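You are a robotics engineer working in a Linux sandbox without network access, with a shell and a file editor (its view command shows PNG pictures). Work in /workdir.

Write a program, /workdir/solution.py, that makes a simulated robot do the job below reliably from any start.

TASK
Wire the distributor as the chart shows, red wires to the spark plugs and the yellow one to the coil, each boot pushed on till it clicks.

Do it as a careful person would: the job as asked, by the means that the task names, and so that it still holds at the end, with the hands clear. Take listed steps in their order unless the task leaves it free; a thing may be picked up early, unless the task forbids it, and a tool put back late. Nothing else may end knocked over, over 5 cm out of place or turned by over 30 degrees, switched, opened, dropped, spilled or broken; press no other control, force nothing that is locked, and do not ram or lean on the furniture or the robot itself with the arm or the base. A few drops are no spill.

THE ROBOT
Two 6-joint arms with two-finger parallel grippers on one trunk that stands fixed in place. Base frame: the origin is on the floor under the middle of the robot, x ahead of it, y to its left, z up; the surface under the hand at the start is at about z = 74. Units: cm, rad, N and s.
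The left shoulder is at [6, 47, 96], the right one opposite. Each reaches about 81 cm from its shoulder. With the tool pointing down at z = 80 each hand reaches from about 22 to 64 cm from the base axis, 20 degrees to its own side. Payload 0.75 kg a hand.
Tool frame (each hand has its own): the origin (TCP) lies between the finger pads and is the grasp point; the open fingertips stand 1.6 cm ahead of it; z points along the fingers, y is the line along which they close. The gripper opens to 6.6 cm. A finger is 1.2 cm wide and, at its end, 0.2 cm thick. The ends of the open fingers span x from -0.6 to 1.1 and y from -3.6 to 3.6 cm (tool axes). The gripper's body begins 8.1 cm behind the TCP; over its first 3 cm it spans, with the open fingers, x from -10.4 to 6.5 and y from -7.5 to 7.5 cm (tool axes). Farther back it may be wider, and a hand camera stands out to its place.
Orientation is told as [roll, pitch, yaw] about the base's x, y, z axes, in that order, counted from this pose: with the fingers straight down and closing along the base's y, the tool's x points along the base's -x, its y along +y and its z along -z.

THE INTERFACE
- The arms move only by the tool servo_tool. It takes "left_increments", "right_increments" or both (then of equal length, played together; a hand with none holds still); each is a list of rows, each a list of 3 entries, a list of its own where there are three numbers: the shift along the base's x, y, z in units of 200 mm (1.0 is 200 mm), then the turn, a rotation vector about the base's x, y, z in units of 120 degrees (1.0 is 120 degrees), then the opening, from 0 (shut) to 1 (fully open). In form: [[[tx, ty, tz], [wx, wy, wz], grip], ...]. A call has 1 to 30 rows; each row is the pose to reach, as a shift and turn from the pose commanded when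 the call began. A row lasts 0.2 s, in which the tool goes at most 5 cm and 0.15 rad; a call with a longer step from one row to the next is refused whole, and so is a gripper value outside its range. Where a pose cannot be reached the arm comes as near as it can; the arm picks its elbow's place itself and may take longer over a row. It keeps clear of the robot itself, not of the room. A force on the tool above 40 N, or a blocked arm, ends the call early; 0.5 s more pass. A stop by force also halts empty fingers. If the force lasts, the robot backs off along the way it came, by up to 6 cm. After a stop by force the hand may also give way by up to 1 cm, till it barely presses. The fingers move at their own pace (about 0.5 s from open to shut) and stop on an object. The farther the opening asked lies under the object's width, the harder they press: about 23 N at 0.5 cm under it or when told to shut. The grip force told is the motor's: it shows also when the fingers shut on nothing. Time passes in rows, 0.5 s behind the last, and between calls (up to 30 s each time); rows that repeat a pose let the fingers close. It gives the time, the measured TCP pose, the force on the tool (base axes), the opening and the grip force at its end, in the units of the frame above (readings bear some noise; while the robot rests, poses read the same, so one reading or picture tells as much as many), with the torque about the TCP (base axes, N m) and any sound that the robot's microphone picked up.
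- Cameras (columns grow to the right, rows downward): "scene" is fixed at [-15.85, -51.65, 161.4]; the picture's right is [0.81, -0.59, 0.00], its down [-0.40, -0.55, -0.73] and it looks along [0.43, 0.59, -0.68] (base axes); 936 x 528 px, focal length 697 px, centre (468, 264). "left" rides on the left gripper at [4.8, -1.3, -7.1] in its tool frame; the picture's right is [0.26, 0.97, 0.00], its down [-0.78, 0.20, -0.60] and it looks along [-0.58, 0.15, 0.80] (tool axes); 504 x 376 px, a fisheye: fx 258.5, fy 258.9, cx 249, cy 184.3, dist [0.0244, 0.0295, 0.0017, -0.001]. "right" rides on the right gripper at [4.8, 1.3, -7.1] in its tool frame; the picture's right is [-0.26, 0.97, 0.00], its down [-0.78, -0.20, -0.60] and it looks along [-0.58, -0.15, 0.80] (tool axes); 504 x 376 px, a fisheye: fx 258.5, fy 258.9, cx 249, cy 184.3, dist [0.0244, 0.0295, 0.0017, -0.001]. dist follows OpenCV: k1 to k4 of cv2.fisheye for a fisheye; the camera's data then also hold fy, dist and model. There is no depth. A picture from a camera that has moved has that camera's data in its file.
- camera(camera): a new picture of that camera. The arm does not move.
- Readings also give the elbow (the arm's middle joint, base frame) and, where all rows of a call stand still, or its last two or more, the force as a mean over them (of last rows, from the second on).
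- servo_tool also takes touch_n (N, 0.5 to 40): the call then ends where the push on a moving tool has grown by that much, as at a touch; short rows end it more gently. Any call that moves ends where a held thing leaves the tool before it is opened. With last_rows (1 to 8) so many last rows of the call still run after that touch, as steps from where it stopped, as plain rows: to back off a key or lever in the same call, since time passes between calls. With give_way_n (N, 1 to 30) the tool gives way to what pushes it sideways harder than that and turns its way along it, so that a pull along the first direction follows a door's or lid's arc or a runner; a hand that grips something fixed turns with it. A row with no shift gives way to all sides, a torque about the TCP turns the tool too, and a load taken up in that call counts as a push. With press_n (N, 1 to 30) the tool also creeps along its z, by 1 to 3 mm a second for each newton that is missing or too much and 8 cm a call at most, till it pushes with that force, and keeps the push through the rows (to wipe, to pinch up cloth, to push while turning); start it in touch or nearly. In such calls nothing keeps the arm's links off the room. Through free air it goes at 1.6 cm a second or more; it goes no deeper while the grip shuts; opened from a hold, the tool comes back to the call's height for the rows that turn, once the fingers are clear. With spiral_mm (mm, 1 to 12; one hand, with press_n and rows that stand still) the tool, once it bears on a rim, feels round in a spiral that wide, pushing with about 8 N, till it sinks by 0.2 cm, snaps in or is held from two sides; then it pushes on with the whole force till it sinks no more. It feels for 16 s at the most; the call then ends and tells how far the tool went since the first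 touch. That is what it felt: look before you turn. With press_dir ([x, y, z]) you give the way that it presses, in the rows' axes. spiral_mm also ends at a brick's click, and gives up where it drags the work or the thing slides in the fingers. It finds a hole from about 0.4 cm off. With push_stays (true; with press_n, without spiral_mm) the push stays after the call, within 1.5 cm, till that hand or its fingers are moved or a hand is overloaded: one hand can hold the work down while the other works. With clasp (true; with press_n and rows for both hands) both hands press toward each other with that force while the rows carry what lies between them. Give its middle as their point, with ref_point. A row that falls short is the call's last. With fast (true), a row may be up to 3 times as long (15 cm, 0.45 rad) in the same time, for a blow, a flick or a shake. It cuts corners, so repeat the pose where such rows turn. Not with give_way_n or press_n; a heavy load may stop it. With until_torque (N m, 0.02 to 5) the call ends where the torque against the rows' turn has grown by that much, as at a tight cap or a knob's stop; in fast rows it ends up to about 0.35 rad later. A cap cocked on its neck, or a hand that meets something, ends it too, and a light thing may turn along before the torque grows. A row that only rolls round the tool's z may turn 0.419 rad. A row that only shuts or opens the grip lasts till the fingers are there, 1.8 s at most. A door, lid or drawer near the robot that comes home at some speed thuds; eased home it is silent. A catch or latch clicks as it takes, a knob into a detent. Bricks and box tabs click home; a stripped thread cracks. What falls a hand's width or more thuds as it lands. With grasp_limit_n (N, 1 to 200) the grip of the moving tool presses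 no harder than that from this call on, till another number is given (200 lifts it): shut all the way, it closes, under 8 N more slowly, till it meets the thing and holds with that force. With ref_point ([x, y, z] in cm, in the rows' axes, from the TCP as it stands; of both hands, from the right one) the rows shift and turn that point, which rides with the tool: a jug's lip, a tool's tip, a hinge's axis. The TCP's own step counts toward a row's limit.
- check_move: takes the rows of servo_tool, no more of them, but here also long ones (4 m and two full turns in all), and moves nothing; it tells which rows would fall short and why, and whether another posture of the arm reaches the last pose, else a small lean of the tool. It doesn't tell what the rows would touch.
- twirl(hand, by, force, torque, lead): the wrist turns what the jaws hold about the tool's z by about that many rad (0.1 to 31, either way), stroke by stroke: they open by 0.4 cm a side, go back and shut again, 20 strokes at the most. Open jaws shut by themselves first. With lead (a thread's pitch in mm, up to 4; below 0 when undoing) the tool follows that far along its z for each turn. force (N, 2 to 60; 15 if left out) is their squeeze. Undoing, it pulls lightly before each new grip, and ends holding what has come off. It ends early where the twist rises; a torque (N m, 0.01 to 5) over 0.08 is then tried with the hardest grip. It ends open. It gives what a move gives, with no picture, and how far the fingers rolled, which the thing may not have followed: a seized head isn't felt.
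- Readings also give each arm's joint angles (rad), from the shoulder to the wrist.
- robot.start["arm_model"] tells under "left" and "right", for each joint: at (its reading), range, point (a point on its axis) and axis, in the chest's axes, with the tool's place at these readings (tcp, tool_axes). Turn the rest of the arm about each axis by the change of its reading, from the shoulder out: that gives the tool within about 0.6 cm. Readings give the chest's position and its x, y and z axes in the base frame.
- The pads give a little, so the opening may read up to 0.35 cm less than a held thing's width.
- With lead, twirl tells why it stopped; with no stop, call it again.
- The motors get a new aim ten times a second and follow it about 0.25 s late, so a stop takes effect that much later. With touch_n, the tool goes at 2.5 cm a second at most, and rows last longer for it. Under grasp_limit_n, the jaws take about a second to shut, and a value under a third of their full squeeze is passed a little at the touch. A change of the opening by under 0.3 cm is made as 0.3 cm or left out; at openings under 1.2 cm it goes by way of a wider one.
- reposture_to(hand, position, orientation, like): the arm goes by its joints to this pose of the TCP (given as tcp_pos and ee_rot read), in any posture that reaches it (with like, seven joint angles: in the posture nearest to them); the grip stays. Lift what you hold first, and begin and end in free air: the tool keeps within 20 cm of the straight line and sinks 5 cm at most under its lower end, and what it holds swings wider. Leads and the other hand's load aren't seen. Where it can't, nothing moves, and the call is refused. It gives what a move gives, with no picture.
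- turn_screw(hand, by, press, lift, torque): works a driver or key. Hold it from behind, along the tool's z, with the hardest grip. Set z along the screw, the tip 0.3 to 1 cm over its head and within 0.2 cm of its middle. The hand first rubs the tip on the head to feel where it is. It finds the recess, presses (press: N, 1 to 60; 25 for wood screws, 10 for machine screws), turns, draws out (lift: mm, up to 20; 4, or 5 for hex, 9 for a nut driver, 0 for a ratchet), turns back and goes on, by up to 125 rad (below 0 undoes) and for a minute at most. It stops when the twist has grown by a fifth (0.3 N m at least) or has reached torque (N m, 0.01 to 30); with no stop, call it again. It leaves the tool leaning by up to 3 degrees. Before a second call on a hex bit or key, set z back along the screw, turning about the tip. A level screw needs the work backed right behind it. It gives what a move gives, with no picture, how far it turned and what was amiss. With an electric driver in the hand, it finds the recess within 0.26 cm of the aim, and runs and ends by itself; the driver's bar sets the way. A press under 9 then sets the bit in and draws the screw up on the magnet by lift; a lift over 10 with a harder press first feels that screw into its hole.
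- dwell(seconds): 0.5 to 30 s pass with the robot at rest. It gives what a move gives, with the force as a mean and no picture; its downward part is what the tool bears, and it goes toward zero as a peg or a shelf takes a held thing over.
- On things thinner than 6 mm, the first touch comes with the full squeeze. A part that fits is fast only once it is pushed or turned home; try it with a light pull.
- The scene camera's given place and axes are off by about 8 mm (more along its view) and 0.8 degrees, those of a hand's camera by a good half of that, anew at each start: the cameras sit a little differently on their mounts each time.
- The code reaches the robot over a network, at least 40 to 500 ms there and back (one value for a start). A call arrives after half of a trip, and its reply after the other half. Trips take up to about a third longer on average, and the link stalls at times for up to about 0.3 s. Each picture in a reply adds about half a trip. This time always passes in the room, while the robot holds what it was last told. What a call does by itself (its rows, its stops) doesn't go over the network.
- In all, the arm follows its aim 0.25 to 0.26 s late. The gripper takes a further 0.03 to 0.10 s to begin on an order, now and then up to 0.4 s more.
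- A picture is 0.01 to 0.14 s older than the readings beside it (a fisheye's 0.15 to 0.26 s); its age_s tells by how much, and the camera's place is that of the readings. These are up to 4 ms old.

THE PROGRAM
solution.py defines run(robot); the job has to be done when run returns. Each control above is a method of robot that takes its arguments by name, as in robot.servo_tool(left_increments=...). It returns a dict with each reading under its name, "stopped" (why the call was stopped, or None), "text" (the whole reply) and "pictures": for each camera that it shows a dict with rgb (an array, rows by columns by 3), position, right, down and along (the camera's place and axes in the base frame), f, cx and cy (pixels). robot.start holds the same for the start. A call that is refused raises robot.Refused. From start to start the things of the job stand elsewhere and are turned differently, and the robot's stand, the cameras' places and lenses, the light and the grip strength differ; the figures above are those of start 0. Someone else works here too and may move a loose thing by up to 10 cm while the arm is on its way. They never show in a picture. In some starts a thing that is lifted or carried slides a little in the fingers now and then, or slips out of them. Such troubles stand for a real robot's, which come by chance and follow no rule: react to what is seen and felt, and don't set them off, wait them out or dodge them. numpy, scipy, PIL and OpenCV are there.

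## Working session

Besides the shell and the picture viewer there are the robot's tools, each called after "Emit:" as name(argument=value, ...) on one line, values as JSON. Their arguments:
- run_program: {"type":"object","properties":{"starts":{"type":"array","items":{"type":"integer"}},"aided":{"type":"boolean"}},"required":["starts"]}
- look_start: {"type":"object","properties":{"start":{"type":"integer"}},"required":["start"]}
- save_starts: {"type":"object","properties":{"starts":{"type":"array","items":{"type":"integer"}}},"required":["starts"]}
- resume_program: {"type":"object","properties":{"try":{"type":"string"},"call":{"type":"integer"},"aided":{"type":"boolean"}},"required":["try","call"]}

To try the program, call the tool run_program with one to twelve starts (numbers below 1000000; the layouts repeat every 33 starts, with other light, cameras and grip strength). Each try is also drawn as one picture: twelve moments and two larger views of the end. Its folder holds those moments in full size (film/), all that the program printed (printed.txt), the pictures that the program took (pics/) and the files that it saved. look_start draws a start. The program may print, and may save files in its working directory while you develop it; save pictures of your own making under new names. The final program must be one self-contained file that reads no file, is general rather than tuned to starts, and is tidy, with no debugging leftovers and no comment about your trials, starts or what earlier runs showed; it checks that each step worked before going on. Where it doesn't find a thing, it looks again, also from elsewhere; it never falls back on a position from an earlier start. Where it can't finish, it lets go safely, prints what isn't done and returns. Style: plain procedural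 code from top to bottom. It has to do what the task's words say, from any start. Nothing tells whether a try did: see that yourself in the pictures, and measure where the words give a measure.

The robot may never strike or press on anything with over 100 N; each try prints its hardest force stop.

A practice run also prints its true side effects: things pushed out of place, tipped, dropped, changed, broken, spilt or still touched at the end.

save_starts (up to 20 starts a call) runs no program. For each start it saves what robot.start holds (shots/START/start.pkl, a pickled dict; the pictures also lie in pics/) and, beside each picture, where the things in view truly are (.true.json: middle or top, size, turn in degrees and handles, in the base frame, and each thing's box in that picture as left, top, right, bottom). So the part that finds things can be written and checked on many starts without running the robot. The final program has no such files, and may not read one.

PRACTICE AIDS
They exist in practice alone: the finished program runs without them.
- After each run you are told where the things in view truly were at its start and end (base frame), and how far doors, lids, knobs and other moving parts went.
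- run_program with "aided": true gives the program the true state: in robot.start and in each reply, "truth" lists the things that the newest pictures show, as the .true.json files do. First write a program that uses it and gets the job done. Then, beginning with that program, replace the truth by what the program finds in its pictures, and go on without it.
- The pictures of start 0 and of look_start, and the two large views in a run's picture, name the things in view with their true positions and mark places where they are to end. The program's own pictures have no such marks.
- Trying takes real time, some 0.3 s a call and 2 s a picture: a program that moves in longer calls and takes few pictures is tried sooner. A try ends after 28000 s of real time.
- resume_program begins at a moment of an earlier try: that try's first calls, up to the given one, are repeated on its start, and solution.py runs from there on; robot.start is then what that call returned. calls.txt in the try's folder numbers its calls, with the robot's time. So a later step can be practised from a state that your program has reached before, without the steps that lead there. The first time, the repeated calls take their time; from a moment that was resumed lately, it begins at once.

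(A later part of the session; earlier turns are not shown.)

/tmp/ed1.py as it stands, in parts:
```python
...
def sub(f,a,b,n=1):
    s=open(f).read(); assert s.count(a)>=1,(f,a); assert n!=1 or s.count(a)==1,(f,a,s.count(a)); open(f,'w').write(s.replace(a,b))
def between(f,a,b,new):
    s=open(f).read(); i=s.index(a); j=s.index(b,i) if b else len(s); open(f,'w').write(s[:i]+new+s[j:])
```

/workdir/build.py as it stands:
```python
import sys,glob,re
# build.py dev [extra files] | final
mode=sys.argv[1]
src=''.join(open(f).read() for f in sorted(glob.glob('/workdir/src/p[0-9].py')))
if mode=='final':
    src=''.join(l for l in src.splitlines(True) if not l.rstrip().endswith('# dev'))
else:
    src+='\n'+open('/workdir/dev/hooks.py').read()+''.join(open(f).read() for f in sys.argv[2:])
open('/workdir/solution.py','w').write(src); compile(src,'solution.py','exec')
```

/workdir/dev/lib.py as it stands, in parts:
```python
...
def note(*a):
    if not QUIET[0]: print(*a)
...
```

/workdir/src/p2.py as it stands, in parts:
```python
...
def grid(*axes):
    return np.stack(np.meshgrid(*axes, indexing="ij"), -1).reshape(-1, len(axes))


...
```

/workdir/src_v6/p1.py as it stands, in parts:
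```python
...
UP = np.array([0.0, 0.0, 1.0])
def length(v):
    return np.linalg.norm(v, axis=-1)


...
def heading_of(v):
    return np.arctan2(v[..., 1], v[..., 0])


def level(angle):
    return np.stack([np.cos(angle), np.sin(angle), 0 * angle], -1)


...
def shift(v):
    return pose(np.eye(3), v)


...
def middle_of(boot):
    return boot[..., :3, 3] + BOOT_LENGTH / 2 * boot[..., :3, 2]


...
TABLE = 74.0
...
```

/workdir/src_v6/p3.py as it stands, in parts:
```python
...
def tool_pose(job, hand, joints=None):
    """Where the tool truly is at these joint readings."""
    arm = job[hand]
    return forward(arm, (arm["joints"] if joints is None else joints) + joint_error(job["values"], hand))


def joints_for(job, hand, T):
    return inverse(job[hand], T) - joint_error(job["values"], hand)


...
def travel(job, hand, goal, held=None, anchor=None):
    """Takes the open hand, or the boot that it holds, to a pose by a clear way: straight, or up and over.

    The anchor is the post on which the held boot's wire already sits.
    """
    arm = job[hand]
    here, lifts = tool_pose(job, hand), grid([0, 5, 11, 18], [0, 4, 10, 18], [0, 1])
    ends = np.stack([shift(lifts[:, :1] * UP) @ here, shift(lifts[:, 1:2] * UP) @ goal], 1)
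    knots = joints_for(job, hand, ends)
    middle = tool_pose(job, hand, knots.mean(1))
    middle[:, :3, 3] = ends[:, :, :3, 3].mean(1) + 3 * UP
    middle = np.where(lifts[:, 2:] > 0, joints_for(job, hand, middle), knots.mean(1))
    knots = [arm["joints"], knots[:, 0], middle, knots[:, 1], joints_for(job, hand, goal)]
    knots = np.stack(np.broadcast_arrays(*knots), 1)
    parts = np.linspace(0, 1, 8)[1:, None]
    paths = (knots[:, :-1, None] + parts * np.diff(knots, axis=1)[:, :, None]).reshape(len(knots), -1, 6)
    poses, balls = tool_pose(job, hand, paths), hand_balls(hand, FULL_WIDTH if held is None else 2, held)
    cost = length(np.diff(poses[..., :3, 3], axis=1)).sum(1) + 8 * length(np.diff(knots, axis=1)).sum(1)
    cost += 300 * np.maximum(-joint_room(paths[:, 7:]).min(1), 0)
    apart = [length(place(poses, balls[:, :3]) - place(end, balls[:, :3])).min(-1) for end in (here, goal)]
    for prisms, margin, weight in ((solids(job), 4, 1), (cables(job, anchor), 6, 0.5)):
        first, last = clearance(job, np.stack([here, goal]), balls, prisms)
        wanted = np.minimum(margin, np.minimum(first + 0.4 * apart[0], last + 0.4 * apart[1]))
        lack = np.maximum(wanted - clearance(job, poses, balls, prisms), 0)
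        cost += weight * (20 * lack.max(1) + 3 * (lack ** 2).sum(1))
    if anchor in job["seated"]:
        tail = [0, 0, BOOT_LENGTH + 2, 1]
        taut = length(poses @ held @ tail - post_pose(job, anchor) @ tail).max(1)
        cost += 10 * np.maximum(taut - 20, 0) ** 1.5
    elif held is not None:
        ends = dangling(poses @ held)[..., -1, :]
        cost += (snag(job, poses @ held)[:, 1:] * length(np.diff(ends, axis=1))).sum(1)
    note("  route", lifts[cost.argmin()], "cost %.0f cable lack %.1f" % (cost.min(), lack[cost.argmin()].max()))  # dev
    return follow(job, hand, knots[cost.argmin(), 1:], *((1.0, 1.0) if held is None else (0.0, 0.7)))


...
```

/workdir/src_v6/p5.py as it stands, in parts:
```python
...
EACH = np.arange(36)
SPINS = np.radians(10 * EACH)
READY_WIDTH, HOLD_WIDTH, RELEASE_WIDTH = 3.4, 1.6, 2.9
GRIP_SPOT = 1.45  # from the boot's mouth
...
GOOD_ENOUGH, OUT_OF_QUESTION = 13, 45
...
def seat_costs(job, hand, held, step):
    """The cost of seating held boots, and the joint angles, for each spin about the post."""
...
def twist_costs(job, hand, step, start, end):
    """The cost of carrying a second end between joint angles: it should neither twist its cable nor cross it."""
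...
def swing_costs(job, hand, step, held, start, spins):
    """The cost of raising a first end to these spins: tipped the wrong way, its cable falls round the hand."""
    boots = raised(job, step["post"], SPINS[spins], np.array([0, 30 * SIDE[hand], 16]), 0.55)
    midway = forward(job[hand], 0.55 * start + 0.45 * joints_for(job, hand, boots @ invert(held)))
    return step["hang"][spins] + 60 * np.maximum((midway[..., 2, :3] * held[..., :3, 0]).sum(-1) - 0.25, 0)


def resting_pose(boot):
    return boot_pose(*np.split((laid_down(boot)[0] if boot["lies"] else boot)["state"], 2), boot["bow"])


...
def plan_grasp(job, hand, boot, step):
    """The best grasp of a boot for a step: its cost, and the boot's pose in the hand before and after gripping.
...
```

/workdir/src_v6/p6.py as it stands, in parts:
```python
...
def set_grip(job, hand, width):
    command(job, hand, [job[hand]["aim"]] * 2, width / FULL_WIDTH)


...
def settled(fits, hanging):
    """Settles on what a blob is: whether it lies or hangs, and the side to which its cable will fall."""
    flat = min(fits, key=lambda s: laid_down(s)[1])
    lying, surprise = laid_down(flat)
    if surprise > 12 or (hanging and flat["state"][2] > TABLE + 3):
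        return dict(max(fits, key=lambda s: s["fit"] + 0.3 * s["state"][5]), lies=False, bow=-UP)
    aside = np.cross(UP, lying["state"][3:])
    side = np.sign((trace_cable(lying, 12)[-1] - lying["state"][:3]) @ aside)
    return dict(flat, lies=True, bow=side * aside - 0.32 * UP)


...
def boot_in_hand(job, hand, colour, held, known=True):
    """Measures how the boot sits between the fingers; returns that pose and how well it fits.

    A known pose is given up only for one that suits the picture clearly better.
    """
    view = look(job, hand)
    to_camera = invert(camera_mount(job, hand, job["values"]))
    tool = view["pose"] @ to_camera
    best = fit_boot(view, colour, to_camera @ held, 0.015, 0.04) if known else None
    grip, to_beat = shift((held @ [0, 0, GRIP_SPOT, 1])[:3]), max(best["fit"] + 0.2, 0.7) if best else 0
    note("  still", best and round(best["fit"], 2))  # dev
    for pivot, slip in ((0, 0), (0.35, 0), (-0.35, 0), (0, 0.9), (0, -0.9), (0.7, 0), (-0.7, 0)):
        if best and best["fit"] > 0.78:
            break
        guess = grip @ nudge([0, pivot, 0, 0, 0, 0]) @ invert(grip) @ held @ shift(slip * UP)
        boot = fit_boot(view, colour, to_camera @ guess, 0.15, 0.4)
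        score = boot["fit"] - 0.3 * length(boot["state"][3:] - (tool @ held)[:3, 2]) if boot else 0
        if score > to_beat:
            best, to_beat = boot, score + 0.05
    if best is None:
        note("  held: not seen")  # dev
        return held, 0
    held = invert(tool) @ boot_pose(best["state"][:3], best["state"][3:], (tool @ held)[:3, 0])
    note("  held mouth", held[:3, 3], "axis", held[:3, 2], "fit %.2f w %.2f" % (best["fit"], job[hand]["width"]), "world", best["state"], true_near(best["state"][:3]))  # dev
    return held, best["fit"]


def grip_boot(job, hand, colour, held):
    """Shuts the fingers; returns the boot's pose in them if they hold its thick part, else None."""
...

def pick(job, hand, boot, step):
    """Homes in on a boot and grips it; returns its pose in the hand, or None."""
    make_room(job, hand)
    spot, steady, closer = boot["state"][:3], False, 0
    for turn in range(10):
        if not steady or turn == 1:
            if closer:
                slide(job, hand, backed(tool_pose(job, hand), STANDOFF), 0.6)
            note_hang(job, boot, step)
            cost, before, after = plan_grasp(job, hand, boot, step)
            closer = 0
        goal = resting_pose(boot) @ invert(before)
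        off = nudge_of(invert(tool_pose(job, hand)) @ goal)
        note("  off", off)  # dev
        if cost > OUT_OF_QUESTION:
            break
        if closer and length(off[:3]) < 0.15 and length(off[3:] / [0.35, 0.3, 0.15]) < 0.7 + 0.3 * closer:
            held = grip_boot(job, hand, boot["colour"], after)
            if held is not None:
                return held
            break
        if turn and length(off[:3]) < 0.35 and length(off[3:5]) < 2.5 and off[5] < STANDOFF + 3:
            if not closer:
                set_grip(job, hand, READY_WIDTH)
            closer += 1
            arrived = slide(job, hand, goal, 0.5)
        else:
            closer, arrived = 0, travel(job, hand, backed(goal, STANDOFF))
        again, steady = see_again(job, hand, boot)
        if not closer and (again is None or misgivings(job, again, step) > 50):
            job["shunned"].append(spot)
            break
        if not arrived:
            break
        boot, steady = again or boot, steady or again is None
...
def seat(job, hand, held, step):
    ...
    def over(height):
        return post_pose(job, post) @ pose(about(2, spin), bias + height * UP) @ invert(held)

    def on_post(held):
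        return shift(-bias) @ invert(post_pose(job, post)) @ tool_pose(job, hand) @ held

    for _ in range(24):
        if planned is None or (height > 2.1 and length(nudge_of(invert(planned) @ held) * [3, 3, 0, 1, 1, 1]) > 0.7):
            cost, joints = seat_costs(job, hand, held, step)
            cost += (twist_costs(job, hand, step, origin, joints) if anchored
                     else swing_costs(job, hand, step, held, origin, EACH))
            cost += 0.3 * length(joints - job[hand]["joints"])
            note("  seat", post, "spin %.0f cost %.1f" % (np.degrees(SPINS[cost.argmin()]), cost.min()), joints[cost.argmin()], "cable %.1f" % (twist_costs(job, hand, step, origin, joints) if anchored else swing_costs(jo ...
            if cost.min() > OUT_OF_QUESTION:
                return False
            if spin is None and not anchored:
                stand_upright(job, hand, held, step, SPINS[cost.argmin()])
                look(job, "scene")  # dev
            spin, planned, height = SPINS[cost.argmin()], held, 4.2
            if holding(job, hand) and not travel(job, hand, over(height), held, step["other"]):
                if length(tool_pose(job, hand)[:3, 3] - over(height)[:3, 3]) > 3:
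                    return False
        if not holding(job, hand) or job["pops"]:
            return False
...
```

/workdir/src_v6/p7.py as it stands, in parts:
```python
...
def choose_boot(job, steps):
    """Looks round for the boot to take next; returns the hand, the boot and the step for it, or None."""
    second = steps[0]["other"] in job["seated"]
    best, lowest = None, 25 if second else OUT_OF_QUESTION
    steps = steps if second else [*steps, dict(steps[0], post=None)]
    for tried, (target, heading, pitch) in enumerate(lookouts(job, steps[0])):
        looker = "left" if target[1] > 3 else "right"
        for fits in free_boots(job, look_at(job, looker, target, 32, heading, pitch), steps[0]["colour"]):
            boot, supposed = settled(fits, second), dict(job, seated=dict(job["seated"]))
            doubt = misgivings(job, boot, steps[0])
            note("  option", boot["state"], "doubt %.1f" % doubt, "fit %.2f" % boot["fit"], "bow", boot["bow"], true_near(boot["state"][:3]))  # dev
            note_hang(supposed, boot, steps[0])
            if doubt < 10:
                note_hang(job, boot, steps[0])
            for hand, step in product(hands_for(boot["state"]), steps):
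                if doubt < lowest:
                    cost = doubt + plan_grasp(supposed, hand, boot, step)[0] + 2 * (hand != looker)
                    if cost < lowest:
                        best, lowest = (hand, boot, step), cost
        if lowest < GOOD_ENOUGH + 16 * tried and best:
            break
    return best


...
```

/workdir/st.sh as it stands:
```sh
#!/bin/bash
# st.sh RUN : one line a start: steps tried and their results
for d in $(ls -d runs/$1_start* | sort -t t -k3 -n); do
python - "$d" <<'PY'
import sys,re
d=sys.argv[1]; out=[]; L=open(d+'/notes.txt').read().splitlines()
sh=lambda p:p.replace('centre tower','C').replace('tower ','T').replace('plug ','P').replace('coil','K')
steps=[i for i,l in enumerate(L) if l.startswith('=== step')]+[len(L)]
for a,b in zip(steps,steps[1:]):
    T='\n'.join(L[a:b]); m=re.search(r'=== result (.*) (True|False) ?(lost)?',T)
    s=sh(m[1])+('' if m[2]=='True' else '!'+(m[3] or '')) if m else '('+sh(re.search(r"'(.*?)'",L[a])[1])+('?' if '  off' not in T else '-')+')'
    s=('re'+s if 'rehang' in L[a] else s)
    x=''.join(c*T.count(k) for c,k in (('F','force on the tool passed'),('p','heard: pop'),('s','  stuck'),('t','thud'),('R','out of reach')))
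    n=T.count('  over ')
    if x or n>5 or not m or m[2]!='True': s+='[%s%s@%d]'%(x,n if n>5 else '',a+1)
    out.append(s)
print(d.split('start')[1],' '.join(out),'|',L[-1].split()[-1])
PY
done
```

```bash
cd /workdir && cat > /tmp/e_a.py <<'EOF'
exec(open('/tmp/ed1.py').read())
# a. entry from the side
sub('src/p3.py','''    """Takes the open hand, or the boot that it holds, to a pose by a clear way: straight, or up and over.

    The anchor is the post on which the held boot's wire already sits.
    """
    arm = job[hand]
    here, lifts = tool_pose(job, hand), grid([0, 5, 11, 18], [0, 4, 10, 18], [0, 1])
    ends = np.stack([shift(lifts[:, :1] * UP) @ here, shift(lifts[:, 1:2] * UP) @ goal], 1)
    knots = joints_for(job, hand, ends)
    middle = tool_pose(job, hand, knots.mean(1))
    middle[:, :3, 3] = ends[:, :, :3, 3].mean(1) + 3 * UP
    middle = np.where(lifts[:, 2:] > 0, joints_for(job, hand, middle), knots.mean(1))
    knots = [arm["joints"], knots[:, 0], middle, knots[:, 1], joints_for(job, hand, goal)]
    knots = np.stack(np.broadcast_arrays(*knots), 1)
''','''    """Takes the open hand, or the boot that it holds, to a pose by a clear way: straight, or up and over.

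    A boot may also come in level at the end.  The anchor is the post on which its wire already sits.
    """
    arm, here = job[hand], tool_pose(job, hand)
    ways = grid([0, 5, 11, 18], [0, 4, 10, 18], [0, 1], [0] if held is None else [0, 6])
    rise, fall, arched, run_in = ways.T[..., None]
    entry = shift(-run_in * level(heading_of(goal[:3, 2]))) @ goal
    ends = np.stack([shift(rise * UP) @ here, shift(fall * UP) @ entry], 1)
    knots = joints_for(job, hand, ends)
    middle = tool_pose(job, hand, knots.mean(1))
    middle[:, :3, 3] = ends[:, :, :3, 3].mean(1) + 3 * UP
    middle = np.where(arched > 0, joints_for(job, hand, middle), knots.mean(1))
    knots = [arm["joints"], knots[:, 0], middle, knots[:, 1], *(joints_for(job, hand, T) for T in (entry, goal))]
    knots = np.stack(np.broadcast_arrays(*knots), 1)
''')
sub('src/p3.py','note("  route", lifts[cost.argmin()]','note("  route", ways[cost.argmin()]')
# b
sub('src/p6.py','''    grip, to_beat = shift((held @ [0, 0, GRIP_SPOT, 1])[:3]), max(best["fit"] + 0.2, 0.7) if best else 0
''','''    grip, to_beat = shift((held @ [0, 0, GRIP_SPOT, 1])[:3]), max(best["fit"] + 0.2, 0.7) if best else 0.65 * known
''')
# c
sub('src/p5.py','''def resting_pose(boot):''','''def spin_costs(job, hand, held, step, start):
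    """The cost of each spin about the post for a boot that was gripped at these joint angles."""
    cost, joints = seat_costs(job, hand, held, step)
    if step["other"] in job["seated"]:
        cost += twist_costs(job, hand, step, start, joints)
    else:
        cost += swing_costs(job, hand, step, held, start, EACH)
    return cost + 0.3 * length(joints - job[hand]["joints"])


def resting_pose(boot):''')
sub('src/p6.py','''            cost, joints = seat_costs(job, hand, held, step)
            cost += (twist_costs(job, hand, step, origin, joints) if anchored
                     else swing_costs(job, hand, step, held, origin, EACH))
            cost += 0.3 * length(joints - job[hand]["joints"])
''','''            cost = spin_costs(job, hand, held, step, origin)
''')
between('src/p6.py','''            note("  seat", post, "spin''','''            if cost.min() > OUT_OF_QUESTION:
                return False
            if spin is None''','''            note("  seat", post, "spin %.0f cost %.1f" % (np.degrees(SPINS[cost.argmin()]), cost.min()))  # dev
''')
sub('src/p6.py','''def pick(job, hand, boot, step):''','''def awkward(job, hand, held, planned, step):
    """Whether a boot has come to sit in the fingers so that it is much harder to seat than was planned."""
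    costs = [spin_costs(job, hand, T, step, job[hand]["joints"]).min() for T in (held, planned) if step["post"]]
    note("  grip costs", np.array(costs))  # dev
    return bool(costs) and costs[0] > costs[1] + 6


def pick(job, hand, boot, step):''')
sub('src/p6.py','''    for turn in range(10):
        if not steady or turn == 1:''','''    for turn in range(14):
        if not steady or turn == 1:''')
sub('src/p6.py','''            held = grip_boot(job, hand, boot["colour"], after)
            if held is not None:
                return held
            break
''','''            held = grip_boot(job, hand, boot["colour"], after)
            if held is None:
                break
            if turn > 8 or not awkward(job, hand, held, after, step):
                return held
            squared = tool_pose(job, hand) @ held
            boot, steady = dict(boot, state=np.r_[middle_of(squared), squared[:3, 2]]), False
            set_grip(job, hand, READY_WIDTH)
            continue
''')
# d
sub('src/p7.py','best, lowest = None, 25 if second else OUT_OF_QUESTION','best, lowest = None, 25 if second else 70')
sub('src/p7.py','''                    cost = doubt + plan_grasp(supposed, hand, boot, step)[0] + 2 * (hand != looker)
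                    if cost < lowest:
                        best, lowest = (hand, boot, step), cost
''','''                    cost = plan_grasp(supposed, hand, boot, step)[0] + 2 * (hand != looker)
                    if cost < min(lowest - doubt, OUT_OF_QUESTION):
                        best, lowest = (hand, boot, step), cost + doubt
''')
# e
sub('src/p6.py','flat["state"][2] > TABLE + 3)','flat["state"][2] > TABLE + 2)')
EOF
python /tmp/e_a.py && python build.py dev && sed -n '/^def pick/,/^def pull_off/p' src/p6.py
```

```text
def pick(job, hand, boot, step):
    """Homes in on a boot and grips it; returns its pose in the hand, or None."""
    make_room(job, hand)
    spot, steady, closer = boot["state"][:3], False, 0
    for turn in range(14):
        if not steady or turn == 1:
            if closer:
                slide(job, hand, backed(tool_pose(job, hand), STANDOFF), 0.6)
            note_hang(job, boot, step)
            cost, before, after = plan_grasp(job, hand, boot, step)
            closer = 0
        goal = resting_pose(boot) @ invert(before)
        off = nudge_of(invert(tool_pose(job, hand)) @ goal)
        note("  off", off)  # dev
        if cost > OUT_OF_QUESTION:
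            break
        if closer and length(off[:3]) < 0.15 and length(off[3:] / [0.35, 0.3, 0.15]) < 0.7 + 0.3 * closer:
            held = grip_boot(job, hand, boot["colour"], after)
            if held is None:
                break
            if turn > 8 or not awkward(job, hand, held, after, step):
                return held
            squared = tool_pose(job, hand) @ held
            boot, steady = dict(boot, state=np.r_[middle_of(squared), squared[:3, 2]]), False
            set_grip(job, hand, READY_WIDTH)
            continue
        if turn and length(off[:3]) < 0.35 and length(off[3:5]) < 2.5 and off[5] < STANDOFF + 3:
            if not closer:
                set_grip(job, hand, READY_WIDTH)
            closer += 1
            arrived = slide(job, hand, goal, 0.5)
        else:
            closer, arrived = 0, travel(job, hand, backed(goal, STANDOFF))
        again, steady = see_again(job, hand, boot)
        if not closer and (again is None or misgivings(job, again, step) > 50):
            job["shunned"].append(spot)
            break
        if not arrived:
            break
        boot, steady = again or boot, steady or again is None
    job["failed"].append(goal)
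    if closer:
        let_go(job, hand)
    return None


def pull_off(job, hand, step, before, after):
```

Emit:
run_program(starts=[27,100,104,108,114,122,131,140,145,150,155,160], aided=true)

```text
start 27: the program ran to its end; ended at 968 s after 421 calls; force stops 0; side effects: none; picture: runs/029_start27/film.png
truly, at the start (base frame, cm): red plug wire middle [40.1, 33.4, 74.4]; red boot middle [26.0, 28.1, 74.9], turned -79.0 degrees; red boot middle [55.2, 33.9, 74.9], turned -79.0 degrees; red plug wire middle [39.7, 41.3, 74.4]; red boot middle [24.7, 39.2, 74.9], turned -91.0 degrees; red boot middle [54.5, 38.6, 74.9], turned -91.0 degrees; red plug wire middle [42.4, 50.9, 74.4]; red boot middle [27.4, 52.0, 74.9], turned -103.0 degrees; red boot middle [56.4, 45.1, 74.9], turned -103.0 degrees; red plug wire middle [41.9, -16.9, 74.4]; red boot middle [27.0, -14.2, 74.9], turned -91.0 degrees; red boot middle [56.8, -14.6, 74.9], turned -91.0 degrees; yellow coil wire middle [56.7, -23.1, 74.4]; yellow boot middle [41.9, -26.0, 74.9], turned -70.0 degrees; yellow boot middle [69.8, -15.6, 74.9], turned -70.0 degrees
truly, at the end (base frame, cm): red plug wire middle [41.9, 7.6, 94.1]; red boot middle [39.1, 12.6, 86.9], turned 92.0 degrees; red boot middle [47.7, 6.0, 85.5], turned -42.0 degrees; red plug wire middle [39.7, 12.9, 93.5]; red boot middle [33.9, 7.4, 86.9], turned -73.0 degrees; red boot middle [47.7, 14.0, 85.5], turned -16.0 degrees; red plug wire middle [40.5, 18.2, 93.7]; red boot middle [33.9, 12.6, 87.0], turned -144.0 degrees; red boot middle [47.7, 22.0, 85.5], turned -10.0 degrees; red plug wire middle [42.1, 0.9, 93.8]; red boot middle [39.1, 7.4, 86.9], turned -74.0 degrees; red boot middle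 [47.7, -2.0, 85.5], turned -151.0 degrees; yellow coil wire middle [36.5, 3.4, 96.2]; yellow boot middle [36.5, 10.0, 88.1], turned -93.0 degrees; yellow boot middle [36.0, -2.5, 87.9], turned 90.0 degrees

start 100: the program ran to its end; ended at 672 s after 341 calls; force stops 0; side effects: none; picture: runs/029_start100/film.png
truly, at the start (base frame, cm): red plug wire middle [43.1, 22.1, 74.4]; red boot middle [28.0, 22.3, 74.9], turned -100.0 degrees; red boot middle [57.4, 17.2, 74.9], turned -100.0 degrees; red plug wire middle [40.1, 29.0, 74.4]; red boot middle [25.2, 27.1, 74.9], turned -92.0 degrees; red boot middle [55.0, 26.0, 74.9], turned -92.0 degrees; red plug wire middle [41.1, 40.1, 74.4]; red boot middle [26.1, 39.6, 74.9], turned -97.0 degrees; red boot middle [55.6, 35.8, 74.9], turned -97.0 degrees; red plug wire middle [48.2, -24.8, 74.4]; red boot middle [33.1, -25.4, 74.9], turned -79.0 degrees; red boot middle [62.3, -19.5, 74.9], turned -79.0 degrees; yellow coil wire middle [43.0, -35.7, 74.4]; yellow boot middle [28.0, -37.9, 74.9], turned -72.0 degrees; yellow boot middle [56.4, -28.8, 74.9], turned -72.0 degrees; wiring chart middle [71.6, 26.0, 87.3], turned -92.0 degrees
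truly, at the end (base frame, cm): red plug wire middle [35.1, 2.5, 93.7]; red boot middle [28.9, -2.6, 86.9], turned -99.0 degrees; red boot middle [42.7, 4.0, 85.5], turned -10.0 degrees; red plug wire middle [39.0, -1.2, 94.5]; red boot middle [34.1, 2.6, 86.9], turned 111.0 degrees; red boot middle [42.7, -4.2, 85.6], turned -101.0 degrees; red plug wire middle [35.8, 7.8, 93.7]; red boot middle [28.9, 2.6, 86.9], turned -81.0 degrees; red boot middle [42.7, 12.0, 85.5], turned 83.0 degrees; red plug wire middle [38.7, -7.7, 94.4]; red boot middle [34.1, -2.6, 86.9], turned -69.0 degrees; red boot middle [42.7, -12.1, 85.5], turned 116.0 degrees; yellow coil wire middle [31.2, -6.7, 96.2]; yellow boot middle [31.5, 0.0, 88.1], turned -101.0 degrees; yellow boot middle [31.0, -12.5, 87.9], turned 89.0 degrees

start 104: the program ran to its end; ended at 893 s after 435 calls; force stops 1, the hardest at 40 N; side effects: none; picture: runs/029_start104/film.png
truly, at the start (base frame, cm): red plug wire middle [36.0, 35.1, 74.4]; red boot middle [20.9, 34.6, 74.9], turned -97.0 degrees; red boot middle [50.5, 30.7, 74.9], turned -98.0 degrees; red plug wire middle [35.8, 42.4, 74.4]; red boot middle [21.1, 39.1, 74.9], turned -86.0 degrees; red boot middle [50.8, 41.0, 74.9], turned -86.0 degrees; red plug wire middle [34.9, 52.1, 74.4]; red boot middle [19.8, 51.3, 74.9], turned -96.0 degrees; red boot middle [49.5, 48.1, 74.9], turned -96.0 degrees; red plug wire middle [36.7, -14.0, 74.4]; red boot middle [21.7, -11.9, 74.9], turned -89.0 degrees; red boot middle [51.5, -11.2, 74.9], turned -89.0 degrees; yellow coil wire middle [40.3, -25.4, 74.4]; yellow boot middle [25.4, -27.9, 74.9], turned -71.0 degrees; yellow boot middle [53.6, -18.4, 74.9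], turned -71.0 degrees; wiring chart middle [69.4, 45.0, 87.3], turned -83.0 degrees
truly, at the end (base frame, cm): red plug wire middle [38.3, 9.2, 94.6]; red boot middle [42.7, 6.0, 85.5], turned -47.0 degrees; red boot middle [34.1, 12.6, 86.9], turned 118.0 degrees; red plug wire middle [36.0, 11.3, 93.9]; red boot middle [28.9, 7.4, 86.9], turned -77.0 degrees; red boot middle [42.7, 14.0, 85.5], turned 94.0 degrees; red plug wire middle [34.4, 19.5, 93.1]; red boot middle [28.9, 12.6, 86.9], turned -52.0 degrees; red boot middle [42.6, 22.0, 85.5], turned -61.0 degrees; red plug wire middle [39.0, 2.4, 94.4]; red boot middle [34.1, 7.4, 86.9], turned -49.0 degrees; red boot middle [42.7, -2.1, 85.6], turned 136.0 degrees; yellow coil wire middle [32.6, 3.5, 96.1]; yellow boot middle [31.5, 10.1, 88.1], turned -77.0 degrees; yellow boot middle [31.0, -2.5, 87.9], turned 81.0 degrees; wiring chart middle [69.4, 45.0, 87.3], turned -83.0 degrees

start 108: the program ran to its end; ended at 707 s after 353 calls; force stops 0; side effects: none; picture: runs/029_start108/film.png
truly, at the start (base frame, cm): red plug wire middle [46.1, 29.0, 74.4]; red boot middle [31.3, 26.5, 74.9], turned -90.0 degrees; red boot middle [61.1, 26.7, 74.9], turned -90.0 degrees; red plug wire middle [45.5, 36.3, 74.4]; red boot middle [30.5, 35.2, 74.9], turned -95.0 degrees; red boot middle [60.2, 32.6, 74.9], turned -95.0 degrees; red plug wire middle [45.4, 40.8, 74.4]; red boot middle [30.3, 40.3, 74.9], turned -97.0 degrees; red boot middle [59.8, 36.5, 74.9], turned -97.0 degrees; red plug wire middle [45.1, -20.2, 74.4]; red boot middle [30.4, -16.5, 74.9], turned -95.0 degrees; red boot middle [60.1, -19.1, 74.9], turned -95.0 degrees; yellow coil wire middle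 [46.2, -31.3, 74.4]; yellow boot middle [31.1, -32.3, 74.9], turned -77.0 degrees; yellow boot middle [60.1, -25.5, 74.9], turned -77.0 degrees
truly, at the end (base frame, cm): red plug wire middle [44.8, 7.7, 93.5]; red boot middle [38.9, 2.4, 86.9], turned -77.0 degrees; red boot middle [52.7, 9.0, 85.5], turned -13.0 degrees; red plug wire middle [51.1, 4.1, 93.5]; red boot middle [52.7, 1.0, 85.5], turned -167.0 degrees; red boot middle [44.2, 7.7, 86.9], turned 27.0 degrees; red plug wire middle [44.6, 14.2, 93.3]; red boot middle [38.9, 7.6, 86.9], turned -69.0 degrees; red boot middle [52.7, 17.0, 85.5], turned -15.0 degrees; red plug wire middle [48.9, -0.5, 94.0]; red boot middle [44.1, 2.4, 86.9], turned 5.0 degrees; red boot middle [52.7, -7.0, 85.5], turned 166.0 degrees; yellow coil wire middle [39.8, -1.3, 96.0]; yellow boot middle [41.5, 5.0, 88.1], turned -108.0 degrees; yellow boot middle [41.0, -7.6, 87.9], turned 127.0 degrees

start 114: the program ran to its end; ended at 758 s after 383 calls; force stops 0; side effects: none; picture: runs/029_start114/film.png
truly, at the start (base frame, cm): red plug wire middle [49.0, 26.7, 74.4]; red boot middle [34.0, 25.1, 74.9], turned -93.0 degrees; red boot middle [63.7, 23.5, 74.9], turned -93.0 degrees; red plug wire middle [47.1, 31.3, 74.4]; red boot middle [32.1, 30.2, 74.9], turned -95.0 degrees; red boot middle [61.7, 27.6, 74.9], turned -95.0 degrees; red plug wire middle [47.5, 41.9, 74.4]; red boot middle [32.7, 39.3, 74.9], turned -89.0 degrees; red boot middle [62.5, 39.7, 74.9], turned -89.0 degrees; red plug wire middle [56.8, -21.4, 74.4]; red boot middle [41.9, -23.9, 74.9], turned -71.0 degrees; red boot middle [70.1, -14.3, 74.9], turned -71.0 degrees; yellow coil wire middle [55.9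, -29.3, 74.4]; yellow boot middle [40.9, -30.8, 74.9], turned -75.0 degrees; yellow boot middle [69.7, -23.0, 74.9], turned -75.0 degrees
truly, at the end (base frame, cm): red plug wire middle [45.6, 1.5, 93.9]; red boot middle [38.9, -2.7, 86.9], turned -96.0 degrees; red boot middle [52.7, 4.0, 85.5], turned 51.0 degrees; red plug wire middle [46.6, -2.2, 94.0]; red boot middle [52.7, -4.0, 85.6], turned 7.0 degrees; red boot middle [44.2, 2.7, 86.9], turned 27.0 degrees; red plug wire middle [44.6, 9.2, 93.3]; red boot middle [38.9, 2.6, 86.9], turned -67.0 degrees; red boot middle [52.7, 12.0, 85.5], turned -18.0 degrees; red plug wire middle [48.2, -7.9, 94.3]; red boot middle [44.1, -2.6, 86.9], turned -58.0 degrees; red boot middle [52.7, -12.0, 85.5], turned 141.0 degrees; yellow coil wire middle [40.6, -6.5, 96.1]; yellow boot middle [41.5, 0.0, 88.1], turned -107.0 degrees; yellow boot middle [41.0, -12.5, 87.9], turned 100.0 degrees

start 122: the program ran to its end; ended at 827 s after 390 calls; force stops 0; side effects: none; picture: runs/029_start122/film.png
truly, at the start (base frame, cm): red plug wire middle [37.6, 30.8, 74.4]; red boot middle [22.7, 28.4, 74.9], turned -90.0 degrees; red boot middle [52.5, 28.5, 74.9], turned -90.0 degrees; red plug wire middle [37.2, 37.2, 74.4]; red boot middle [22.2, 35.7, 74.9], turned -93.0 degrees; red boot middle [51.9, 34.0, 74.9], turned -93.0 degrees; red plug wire middle [37.7, 45.7, 74.4]; red boot middle [23.3, 41.1, 74.9], turned -82.0 degrees; red boot middle [52.8, 45.5, 74.9], turned -82.0 degrees; red plug wire middle [44.4, -18.4, 74.4]; red boot middle [29.6, -14.0, 74.9], turned -92.0 degrees; red boot middle [59.6, -19.8, 74.9], turned -108.0 degrees; yellow coil wire middle [49.4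, -19.2, 75.0]; yellow boot middle [39.1, -30.5, 74.9], turned 127.0 degrees; yellow boot middle [62.3, -11.2, 74.9], turned 133.0 degrees; wiring chart middle [68.4, 40.6, 87.3], turned -87.0 degrees
truly, at the end (base frame, cm): red plug wire middle [37.2, 2.0, 93.9]; red boot middle [34.1, 7.6, 86.9], turned 97.0 degrees; red boot middle [42.8, 0.8, 85.6], turned -48.0 degrees; red plug wire middle [35.2, 7.1, 93.7]; red boot middle [28.9, 2.4, 86.9], turned -84.0 degrees; red boot middle [42.7, 9.2, 85.6], turned 78.0 degrees; red plug wire middle [36.0, 12.7, 93.7]; red boot middle [28.9, 7.6, 86.9], turned -86.0 degrees; red boot middle [42.7, 17.1, 85.5], turned 84.0 degrees; red plug wire middle [38.1, -1.7, 94.3]; red boot middle [34.1, 2.4, 86.9], turned 2.0 degrees; red boot middle [42.8, -7.0, 85.5], turned 156.0 degrees; yellow coil wire middle [28.8, -1.3, 95.6]; yellow boot middle [31.1, -7.5, 88.0], turned 143.0 degrees; yellow boot middle [31.5, 5.0, 88.1], turned -150.0 degrees; wiring chart middle [68.4, 40.6, 87.3], turned -87.0 degrees

start 131: the program ran to its end; ended at 1317 s after 574 calls; force stops 0; side effects: none; picture: runs/029_start131/film.png
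truly, at the start (base frame, cm): red plug wire middle [48.2, 23.7, 74.4]; red boot middle [33.2, 22.4, 74.9], turned -94.0 degrees; red boot middle [62.9, 20.2, 74.9], turned -94.0 degrees; red plug wire middle [40.1, 25.5, 75.2]; red boot middle [26.3, 19.7, 75.1], turned -81.0 degrees; red boot middle [55.2, 26.8, 75.0], turned -77.0 degrees; red plug wire middle [50.3, 40.5, 74.4]; red boot middle [35.5, 43.4, 74.9], turned -110.0 degrees; red boot middle [63.4, 33.1, 74.9], turned -110.0 degrees; red plug wire middle [48.2, -25.9, 74.4]; red boot middle [33.4, -22.7, 74.9], turned -93.0 degrees; red boot middle [63.2, -24.1, 74.9], turned -93.0 degrees; yellow coil wire middle [50.9, -32.5, 74.4]; yellow boot middle [35.8, -31.4, 74.9], turned -85.0 degrees; yellow boot middle [65.5, -28.7, 74.9], turned -85.0 degrees
truly, at the end (base frame, cm): red plug wire middle [40.3, 1.8, 93.7]; red boot middle [33.9, -2.6, 86.9], turned -63.0 degrees; red boot middle [47.7, 4.0, 85.5], turned 75.0 degrees; red plug wire middle [42.2, -2.9, 94.0]; red boot middle [47.7, -4.1, 85.6], turned -56.0 degrees; red boot middle [39.1, 2.6, 86.9], turned 103.0 degrees; red plug wire middle [39.6, 9.2, 93.3]; red boot middle [33.9, 2.6, 86.9], turned -83.0 degrees; red boot middle [47.7, 12.1, 85.5], turned -10.0 degrees; red plug wire middle [43.5, -8.0, 94.4]; red boot middle [39.1, -2.5, 86.9], turned -50.0 degrees; red boot middle [47.7, -12.2, 85.6], turned 144.0 degrees; yellow coil wire middle [34.9, -6.3, 96.0]; yellow boot middle [36.5, 0.0, 88.1], turned -130.0 degrees; yellow boot middle [36.0, -12.6, 87.9], turned 99.0 degrees

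start 140: the program ran to its end; ended at 744 s after 340 calls; force stops 0; side effects: none; picture: runs/029_start140/film.png
truly, at the start (base frame, cm): red plug wire middle [44.6, 36.2, 74.4]; red boot middle [29.9, 32.8, 74.9], turned -86.0 degrees; red boot middle [59.6, 34.8, 74.9], turned -86.0 degrees; red plug wire middle [47.0, 40.6, 74.4]; red boot middle [32.2, 37.5, 74.9], turned -87.0 degrees; red boot middle [62.0, 39.0, 74.9], turned -87.0 degrees; red plug wire middle [49.2, 51.4, 74.4]; red boot middle [34.4, 54.5, 74.9], turned -111.0 degrees; red boot middle [62.2, 43.8, 74.9], turned -111.0 degrees; red plug wire middle [47.5, -15.0, 74.4]; red boot middle [32.5, -13.7, 74.9], turned -86.0 degrees; red boot middle [62.2, -11.4, 74.9], turned -85.0 degrees; yellow coil wire middle [49.2, -22.9, 74.4]; yellow boot middle [34.3, -25.3, 74.9], turned -72.0 degrees; yellow boot middle [62.6, -16.0, 74.9], turned -72.0 degrees
truly, at the end (base frame, cm): red plug wire middle [44.7, 12.7, 93.5]; red boot middle [38.9, 7.4, 86.9], turned -68.0 degrees; red boot middle [52.7, 14.0, 85.5], turned -5.0 degrees; red plug wire middle [47.0, 7.7, 94.0]; red boot middle [52.7, 6.0, 85.5], turned -6.0 degrees; red boot middle [44.1, 12.7, 86.9], turned 59.0 degrees; red plug wire middle [45.2, 18.6, 93.6]; red boot middle [38.9, 12.6, 86.9], turned -135.0 degrees; red boot middle [52.7, 22.0, 85.5], turned -22.0 degrees; red plug wire middle [47.9, 1.9, 94.3]; red boot middle [44.1, 7.5, 86.9], turned -62.0 degrees; red boot middle [52.7, -2.1, 85.5], turned 141.0 degrees; yellow coil wire middle [40.4, 3.8, 96.1]; yellow boot middle [41.5, 10.0, 88.1], turned -100.0 degrees; yellow boot middle [41.0, -2.5, 87.9], turned 113.0 degrees

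start 145: the program ran to its end; ended at 798 s after 367 calls; force stops 0; side effects: none; picture: runs/029_start145/film.png
truly, at the start (base frame, cm): red plug wire middle [48.6, 22.3, 74.4]; red boot middle [33.6, 22.0, 74.9], turned -98.0 degrees; red boot middle [63.1, 17.8, 74.9], turned -98.0 degrees; red plug wire middle [40.2, 30.4, 74.4]; red boot middle [25.5, 27.4, 74.9], turned -88.0 degrees; red boot middle [55.2, 28.6, 74.9], turned -88.0 degrees; red plug wire middle [48.5, 35.1, 74.4]; red boot middle [33.4, 35.9, 74.9], turned -102.0 degrees; red boot middle [62.5, 29.7, 74.9], turned -102.0 degrees; red plug wire middle [47.8, -22.8, 74.4]; red boot middle [32.4, -21.2, 74.9], turned -82.0 degrees; red boot middle [63.2, -22.0, 74.9], turned -102.0 degrees; yellow coil wire middle [56.4, -29.6, 74.4]; yellow boot middle [41.8, -33.4, 74.9], turned -66.0 degrees; yellow boot middle [69.1, -21.3, 74.9], turned -66.0 degrees
truly, at the end (base frame, cm): red plug wire middle [40.1, 2.8, 93.6]; red boot middle [34.0, -2.6, 86.9], turned -86.0 degrees; red boot middle [47.7, 4.0, 85.5], turned -23.0 degrees; red plug wire middle [42.7, -1.6, 94.4]; red boot middle [47.7, -4.0, 85.5], turned -65.0 degrees; red boot middle [39.1, 2.7, 86.9], turned 72.0 degrees; red plug wire middle [39.6, 9.3, 93.3]; red boot middle [33.9, 2.6, 86.9], turned -69.0 degrees; red boot middle [47.7, 12.0, 85.5], turned -15.0 degrees; red plug wire middle [43.0, -8.0, 94.3]; red boot middle [39.1, -2.6, 86.9], turned -80.0 degrees; red boot middle [47.7, -12.0, 85.5], turned 122.0 degrees; yellow coil wire middle [36.3, -6.9, 96.2]; yellow boot middle [36.5, 0.0, 88.1], turned -104.0 degrees; yellow boot middle [36.0, -12.6, 88.0], turned 89.0 degrees

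start 150: the program ran to its end; ended at 841 s after 386 calls; force stops 0; side effects: none; picture: runs/029_start150/film.png
truly, at the start (base frame, cm): red plug wire middle [34.5, 36.0, 74.4]; red boot middle [19.7, 33.7, 74.9], turned -90.0 degrees; red boot middle [49.5, 33.6, 74.9], turned -90.0 degrees; red plug wire middle [39.2, 39.8, 74.4]; red boot middle [24.3, 37.4, 74.9], turned -90.0 degrees; red boot middle [54.1, 37.4, 74.9], turned -90.0 degrees; red plug wire middle [40.1, 49.1, 74.4]; red boot middle [25.0, 49.3, 74.9], turned -100.0 degrees; red boot middle [54.3, 44.2, 74.9], turned -100.0 degrees; red plug wire middle [48.2, -10.1, 74.4]; red boot middle [33.3, -12.9, 74.9], turned -70.0 degrees; red boot middle [61.3, -2.7, 74.9], turned -70.0 degrees; yellow coil wire middle [35.5, -22.0, 74.4]; yellow boot middle [20.8, -18.3, 74.9], turned -95.0 degrees; yellow boot middle [50.5, -20.8, 74.9], turned -95.0 degrees; wiring chart middle [71.7, 38.6, 87.3], turned -97.0 degrees
truly, at the end (base frame, cm): red plug wire middle [35.9, 17.7, 93.6]; red boot middle [28.9, 12.6, 86.9], turned -76.0 degrees; red boot middle [42.7, 22.0, 85.5], turned 91.0 degrees; red plug wire middle [38.8, 9.9, 94.5]; red boot middle [42.7, 6.0, 85.5], turned -50.0 degrees; red boot middle [34.1, 12.6, 86.9], turned 135.0 degrees; red plug wire middle [35.6, 11.5, 93.8]; red boot middle [28.9, 7.4, 86.9], turned -77.0 degrees; red boot middle [42.7, 14.0, 85.5], turned 81.0 degrees; red plug wire middle [38.3, 2.1, 94.3]; red boot middle [34.1, 7.4, 86.9], turned -74.0 degrees; red boot middle [42.7, -2.0, 85.5], turned 125.0 degrees; yellow coil wire middle [32.4, 3.3, 96.1]; yellow boot middle [31.5, 10.0, 88.1], turned -84.0 degrees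; yellow boot middle [31.0, -2.5, 87.9], turned 80.0 degrees

start 155: the program ran to its end; ended at 988 s after 444 calls; force stops 0; side effects: none; picture: runs/029_start155/film.png
truly, at the start (base frame, cm): red plug wire middle [37.6, 30.8, 74.4]; red boot middle [22.7, 28.4, 74.9], turned -90.0 degrees; red boot middle [52.5, 28.5, 74.9], turned -90.0 degrees; red plug wire middle [37.1, 37.3, 74.4]; red boot middle [22.1, 35.7, 74.9], turned -93.0 degrees; red boot middle [51.9, 34.0, 74.9], turned -93.0 degrees; red plug wire middle [37.6, 45.7, 74.4]; red boot middle [23.3, 41.2, 74.9], turned -82.0 degrees; red boot middle [52.7, 45.5, 74.9], turned -82.0 degrees; red plug wire middle [44.4, -18.3, 74.4]; red boot middle [29.6, -14.0, 74.9], turned -92.0 degrees; red boot middle [59.7, -19.8, 74.9], turned -108.0 degrees; yellow coil wire middle [49.4, -19.2, 75.0]; yellow boot middle [39.1, -30.5, 74.9], turned 127.0 degrees; yellow boot middle [62.3, -11.1, 74.9], turned 133.0 degrees; wiring chart middle [68.3, 40.6, 87.3], turned -87.0 degrees
truly, at the end (base frame, cm): red plug wire middle [38.3, 4.0, 94.5]; red boot middle [34.1, 7.7, 86.9], turned 105.0 degrees; red boot middle [42.7, 1.0, 85.5], turned -75.0 degrees; red plug wire middle [36.0, 6.3, 93.8]; red boot middle [28.9, 2.4, 86.9], turned -81.0 degrees; red boot middle [42.7, 9.0, 85.5], turned 97.0 degrees; red plug wire middle [36.2, 12.8, 93.7]; red boot middle [28.9, 7.6, 86.9], turned -86.0 degrees; red boot middle [42.7, 17.1, 85.5], turned 85.0 degrees; red plug wire middle [39.7, -0.8, 94.0]; red boot middle [34.1, 2.4, 86.9], turned 13.0 degrees; red boot middle [42.9, -7.1, 85.6], turned 142.0 degrees; yellow coil wire middle [31.4, -0.7, 96.2];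 yellow boot middle [31.0, -7.5, 87.9], turned 98.0 degrees; yellow boot middle [31.4, 5.1, 88.2], turned -68.0 degrees; wiring chart middle [68.3, 40.6, 87.3], turned -87.0 degrees

start 160: the program ran to its end; ended at 727 s after 337 calls; force stops 0; side effects: none; picture: runs/029_start160/film.png
truly, at the start (base frame, cm): red plug wire middle [34.3, 23.4, 74.4]; red boot middle [20.2, 18.2, 74.9], turned -79.0 degrees; red boot middle [49.4, 23.9, 74.9], turned -79.0 degrees; red plug wire middle [37.2, 32.2, 74.4]; red boot middle [22.3, 29.7, 74.9], turned -89.0 degrees; red boot middle [52.1, 29.9, 74.9], turned -90.0 degrees; red plug wire middle [36.1, 41.0, 74.4]; red boot middle [21.8, 36.0, 74.9], turned -80.0 degrees; red boot middle [51.2, 41.3, 74.9], turned -80.0 degrees; red plug wire middle [44.5, -25.9, 74.8]; red boot middle [30.1, -21.9, 74.9], turned -97.0 degrees; red boot middle [59.7, -25.7, 74.9], turned -97.0 degrees; yellow coil wire middle [36.8, -31.2, 74.4]; yellow boot middle [21.7, -30.3, 74.9], turned -84.0 degrees; yellow boot middle [51.4, -27.3, 74.9], turned -84.0 degrees
truly, at the end (base frame, cm): red plug wire middle [35.6, 1.8, 93.8]; red boot middle [28.9, -2.7, 86.9], turned -75.0 degrees; red boot middle [42.7, 4.1, 85.6], turned 81.0 degrees; red plug wire middle [36.7, -2.5, 94.0]; red boot middle [42.7, -4.2, 85.6], turned -30.0 degrees; red boot middle [34.1, 2.7, 86.9], turned 54.0 degrees; red plug wire middle [35.6, 8.0, 93.7]; red boot middle [28.9, 2.6, 86.9], turned -76.0 degrees; red boot middle [42.7, 12.1, 85.6], turned 82.0 degrees; red plug wire middle [38.8, -8.4, 94.2]; red boot middle [34.1, -2.6, 86.9], turned -73.0 degrees; red boot middle [42.7, -12.0, 85.5], turned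 100.0 degrees; yellow coil wire middle [30.5, -6.4, 96.1]; yellow boot middle [31.5, 0.0, 88.1], turned -114.0 degrees; yellow boot middle [31.0, -12.5, 87.9], turned 96.0 degrees
```

```bash
cd /workdir && cp -r src src_v7 && python build.py final && cp solution.py final_v7.py && ./st.sh 029 | sort -n; ls runs/029_start27; grep -h "grip costs" runs/029_*/notes.txt | tr -d '[]' | awk '{d=$3-$4; if (d>3) print}' 
```

```text
27 T3 P3 P4 (T4-)[@314] (T4?)[@348] reP4[p@444] T4 C K T2 P2 P1 T1 | 421
100 T3 P3 T4 P4 C K T2 P2 T1 P1 | 341
104 P3 T3 T4!lost[@215] T4 P4 C K T2!lost[@613] T2 P2 P1!lost[@846] P1[FF@927] T1 | 435
108 T3 P3 P4 T4 K C T2 P2 T1 P1 | 353
114 T3 P3 aside (T4-)[@294] T4 P4 C K T2 P2 T1 P1 | 383
122 T3 P3 aside P4 T4 K C T2 P2 T1 P1 | 390
131 T3 P3 T4 P4 K (C-)[R@463] (C-)[R@501] (C-)[@570] reK![pssst10@645] aside C K T2 P2 (T1-)[@1267] T1 P1 | 574
140 T3 P3 T4 P4 K C T2 P2 P1 T1 | 340
145 T3 P3 aside T4 P4 C K T2 P2 T1 P1 | 367
150 P3 T3 aside T4 P4 C K T2 P2 aside T1 P1 | 386
155 T3 P3 aside P4[t@279] T4 K (C-)[@560] (C?)[@593] reK[p@670] C T2 P2 T1 P1 | 444
160 T3 P3 T4 P4 C K T2 P2 T1 P1 | 337
calls.txt
film
film.png
log.pkl
notes.txt
pics
printed.txt
solution.py
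  grip costs 21.93  9.21
  grip costs 37.8  11.59
  grip costs 37.7   9.28
  grip costs 37.48  9.17
  grip costs 37.4   9.14
  grip costs 16.93 11.8 
  grip costs 36.42 11.75
  grip costs 48.3  11.53
```

```bash
cd /workdir && cat n.sh; grep -c "grip costs" runs/029_*/notes.txt; W=170 ./n.sh 029_start104 205 300 | cut -c1-200
```

```text
#!/bin/bash
# n.sh run from to [more excluded]
sed -n "$2,$3p" runs/$1/notes.txt | grep -Ev "miss|track|cmd.*None $|trace|route|  off |doubt [0-9][0-9][0-9]|plan.*cost [0-9][0-9][0-9]|  still|TEXT.*snap${4:+|$4}" | sed 's/  */ /g; s/\[ /[/g; s/ \]/]/g; s/[a-z]* joints allow[^|]*|//; s/stops so far[^|]*|//; s/ (the readings.*//; s/bow \[[^]]*\]//; s/ aside 0.0//; s/ skew 0//; s/array//g' | uniq | cut -c1-${W:-170}
runs/029_start100/notes.txt:11
runs/029_start104/notes.txt:16
runs/029_start108/notes.txt:10
runs/029_start114/notes.txt:11
runs/029_start122/notes.txt:11
runs/029_start131/notes.txt:12
runs/029_start140/notes.txt:10
runs/029_start145/notes.txt:12
runs/029_start150/notes.txt:13
runs/029_start155/notes.txt:11
runs/029_start160/notes.txt:10
runs/029_start27/notes.txt:10
 push [-0.02 0.05 -0.75] [-0.2, 0.1, 13.1] TRUE [34.1, 12.6, 86.9] y118 t2
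 held mouth [1.35 0.11 1.97] axis [-0.74 0. -0.67] fit 0.92 w 1.61 world [33.85 13.24 86.86 0.01 0. 1.] TRUE [34.1, 12.6, 86.9] y118 t2
=== result tower 3 True 
=== step ['tower 4', 'plug 4'] call 92
 option [21.43 -11.21 74.35 1. 0.02 0.08] doubt 2.2 fit 0.99  TRUE [21.7, -11.9, 74.9] y-89 t90
 plan right [21.43 -11.21 74.35 1. 0.02 0.08] cost 17.4 slant 55 depth 1.0 skew -27 roll 290 gap 0.40
 plan right [21.43 -11.21 74.35 1. 0.02 0.08] cost 24.3 slant 47 depth 1.0 skew -27 roll 290 gap 0.38
 plan right [21.43 -11.21 74.35 1. 0.02 0.08] cost 25.9 slant 55 depth 1.0 skew -27 roll 290 gap 0.40
 option [51.73 -10.19 73.96 -1. -0.05 0.03] doubt 2.1 fit 0.99  TRUE [51.5, -11.2, 74.9] y-89 t90
 plan right [51.73 -10.19 73.96 -1. -0.05 0.03] cost 81.8 slant 47 depth 1.0 aside 0.5 roll 100 gap -0.16
 plan right [51.73 -10.19 73.96 -1. -0.05 0.03] cost 58.7 slant 85 depth 1.0 roll 90 gap 0.05
 option [53.28 -7.22 69.59 -0.97 0.08 -0.25] doubt 1.8 fit 0.97  TRUE [51.5, -11.2, 74.9] y-89 t90
 plan right [53.28 -7.22 69.59 -0.97 0.08 -0.25] cost 79.5 slant 47 depth 1.0 aside 0.5 roll 100 gap -0.14
 plan right [53.28 -7.22 69.59 -0.97 0.08 -0.25] cost 60.2 slant 70 depth 1.0 skew 27 roll 90 gap 0.02
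 plan right [21.43 -11.21 74.35 1. 0.02 0.08] cost 17.4 slant 55 depth 1.0 skew -27 roll 290 gap 0.40
 again [21.7 -11.38 74.74 1. 0.03 0.07] surprise 0.4 fit 0.96 lying 0.4 TRUE [21.7, -11.9, 74.9] y-89 t90
 plan right [21.7 -11.38 74.74 1. 0.03 0.07] cost 17.2 slant 55 depth 1.0 skew -27 roll 290 gap 0.40
 again [21.71 -11.4 74.72 1. 0.03 0.06] surprise 0.0 fit 0.97 lying 0.7 TRUE [21.7, -11.9, 74.9] y-89 t90
 held mouth [1.01 0.05 1.31] axis [-0.84 0.02 -0.54] fit 1.00 w 1.57 world [21.61 -11.98 74.87 0.91 -0.41 -0.03] TRUE [21.6, -12.5, 75.1] y-115 t92
 grip costs [37.8 11.59]
 plan right [21.61 -11.98 74.87 0.91 -0.41 -0.03] cost 14.0 slant 47 depth 1.0 roll 290 gap 0.43
 again [21.55 -11.74 74.77 0.96 -0.21 -0.] surprise 17.8 fit 0.90 lying 0.2 TRUE [21.5, -12.2, 74.9] y-99 t90
 again [21.52 -11.72 74.79 0.97 -0.16 0.02] surprise 1.2 fit 0.99 lying 0.1 TRUE [21.5, -12.2, 74.9] y-99 t90
 held mouth [1.3 0.06 2.24] axis [-0.71 -0.02 -0.71] fit 1.00 w 1.68 world [21.45 -11.69 74.71 0.97 -0.22 0.03] TRUE [21.5, -12.2, 74.9] y-103 t90
 grip costs [11.37 11.52]
 seat tower 4 spin 310 cost 11.4
 upright 0.0 -30.0 16.0 0.55 cost -4.9 snag 0.0
 TEXT 114  stopped in row 8 (right hand): the held thing left the tool; the commanded pose is now the measured one
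 cmd right 25 t 278.3 F [-4.5, -4.1, -0.5] w 0.0 stopped in row 8 (right hand): the held thing left the tool; the commanded pose is now the measured one 
=== result tower 4 False lost
=== step ['tower 4', 'plug 4'] call 118
 option [24.37 -12.33 72.67 1. -0.05 0.05] doubt 2.3 fit 0.93  TRUE [24.4, -13.0, 74.9] y-93 t90
```

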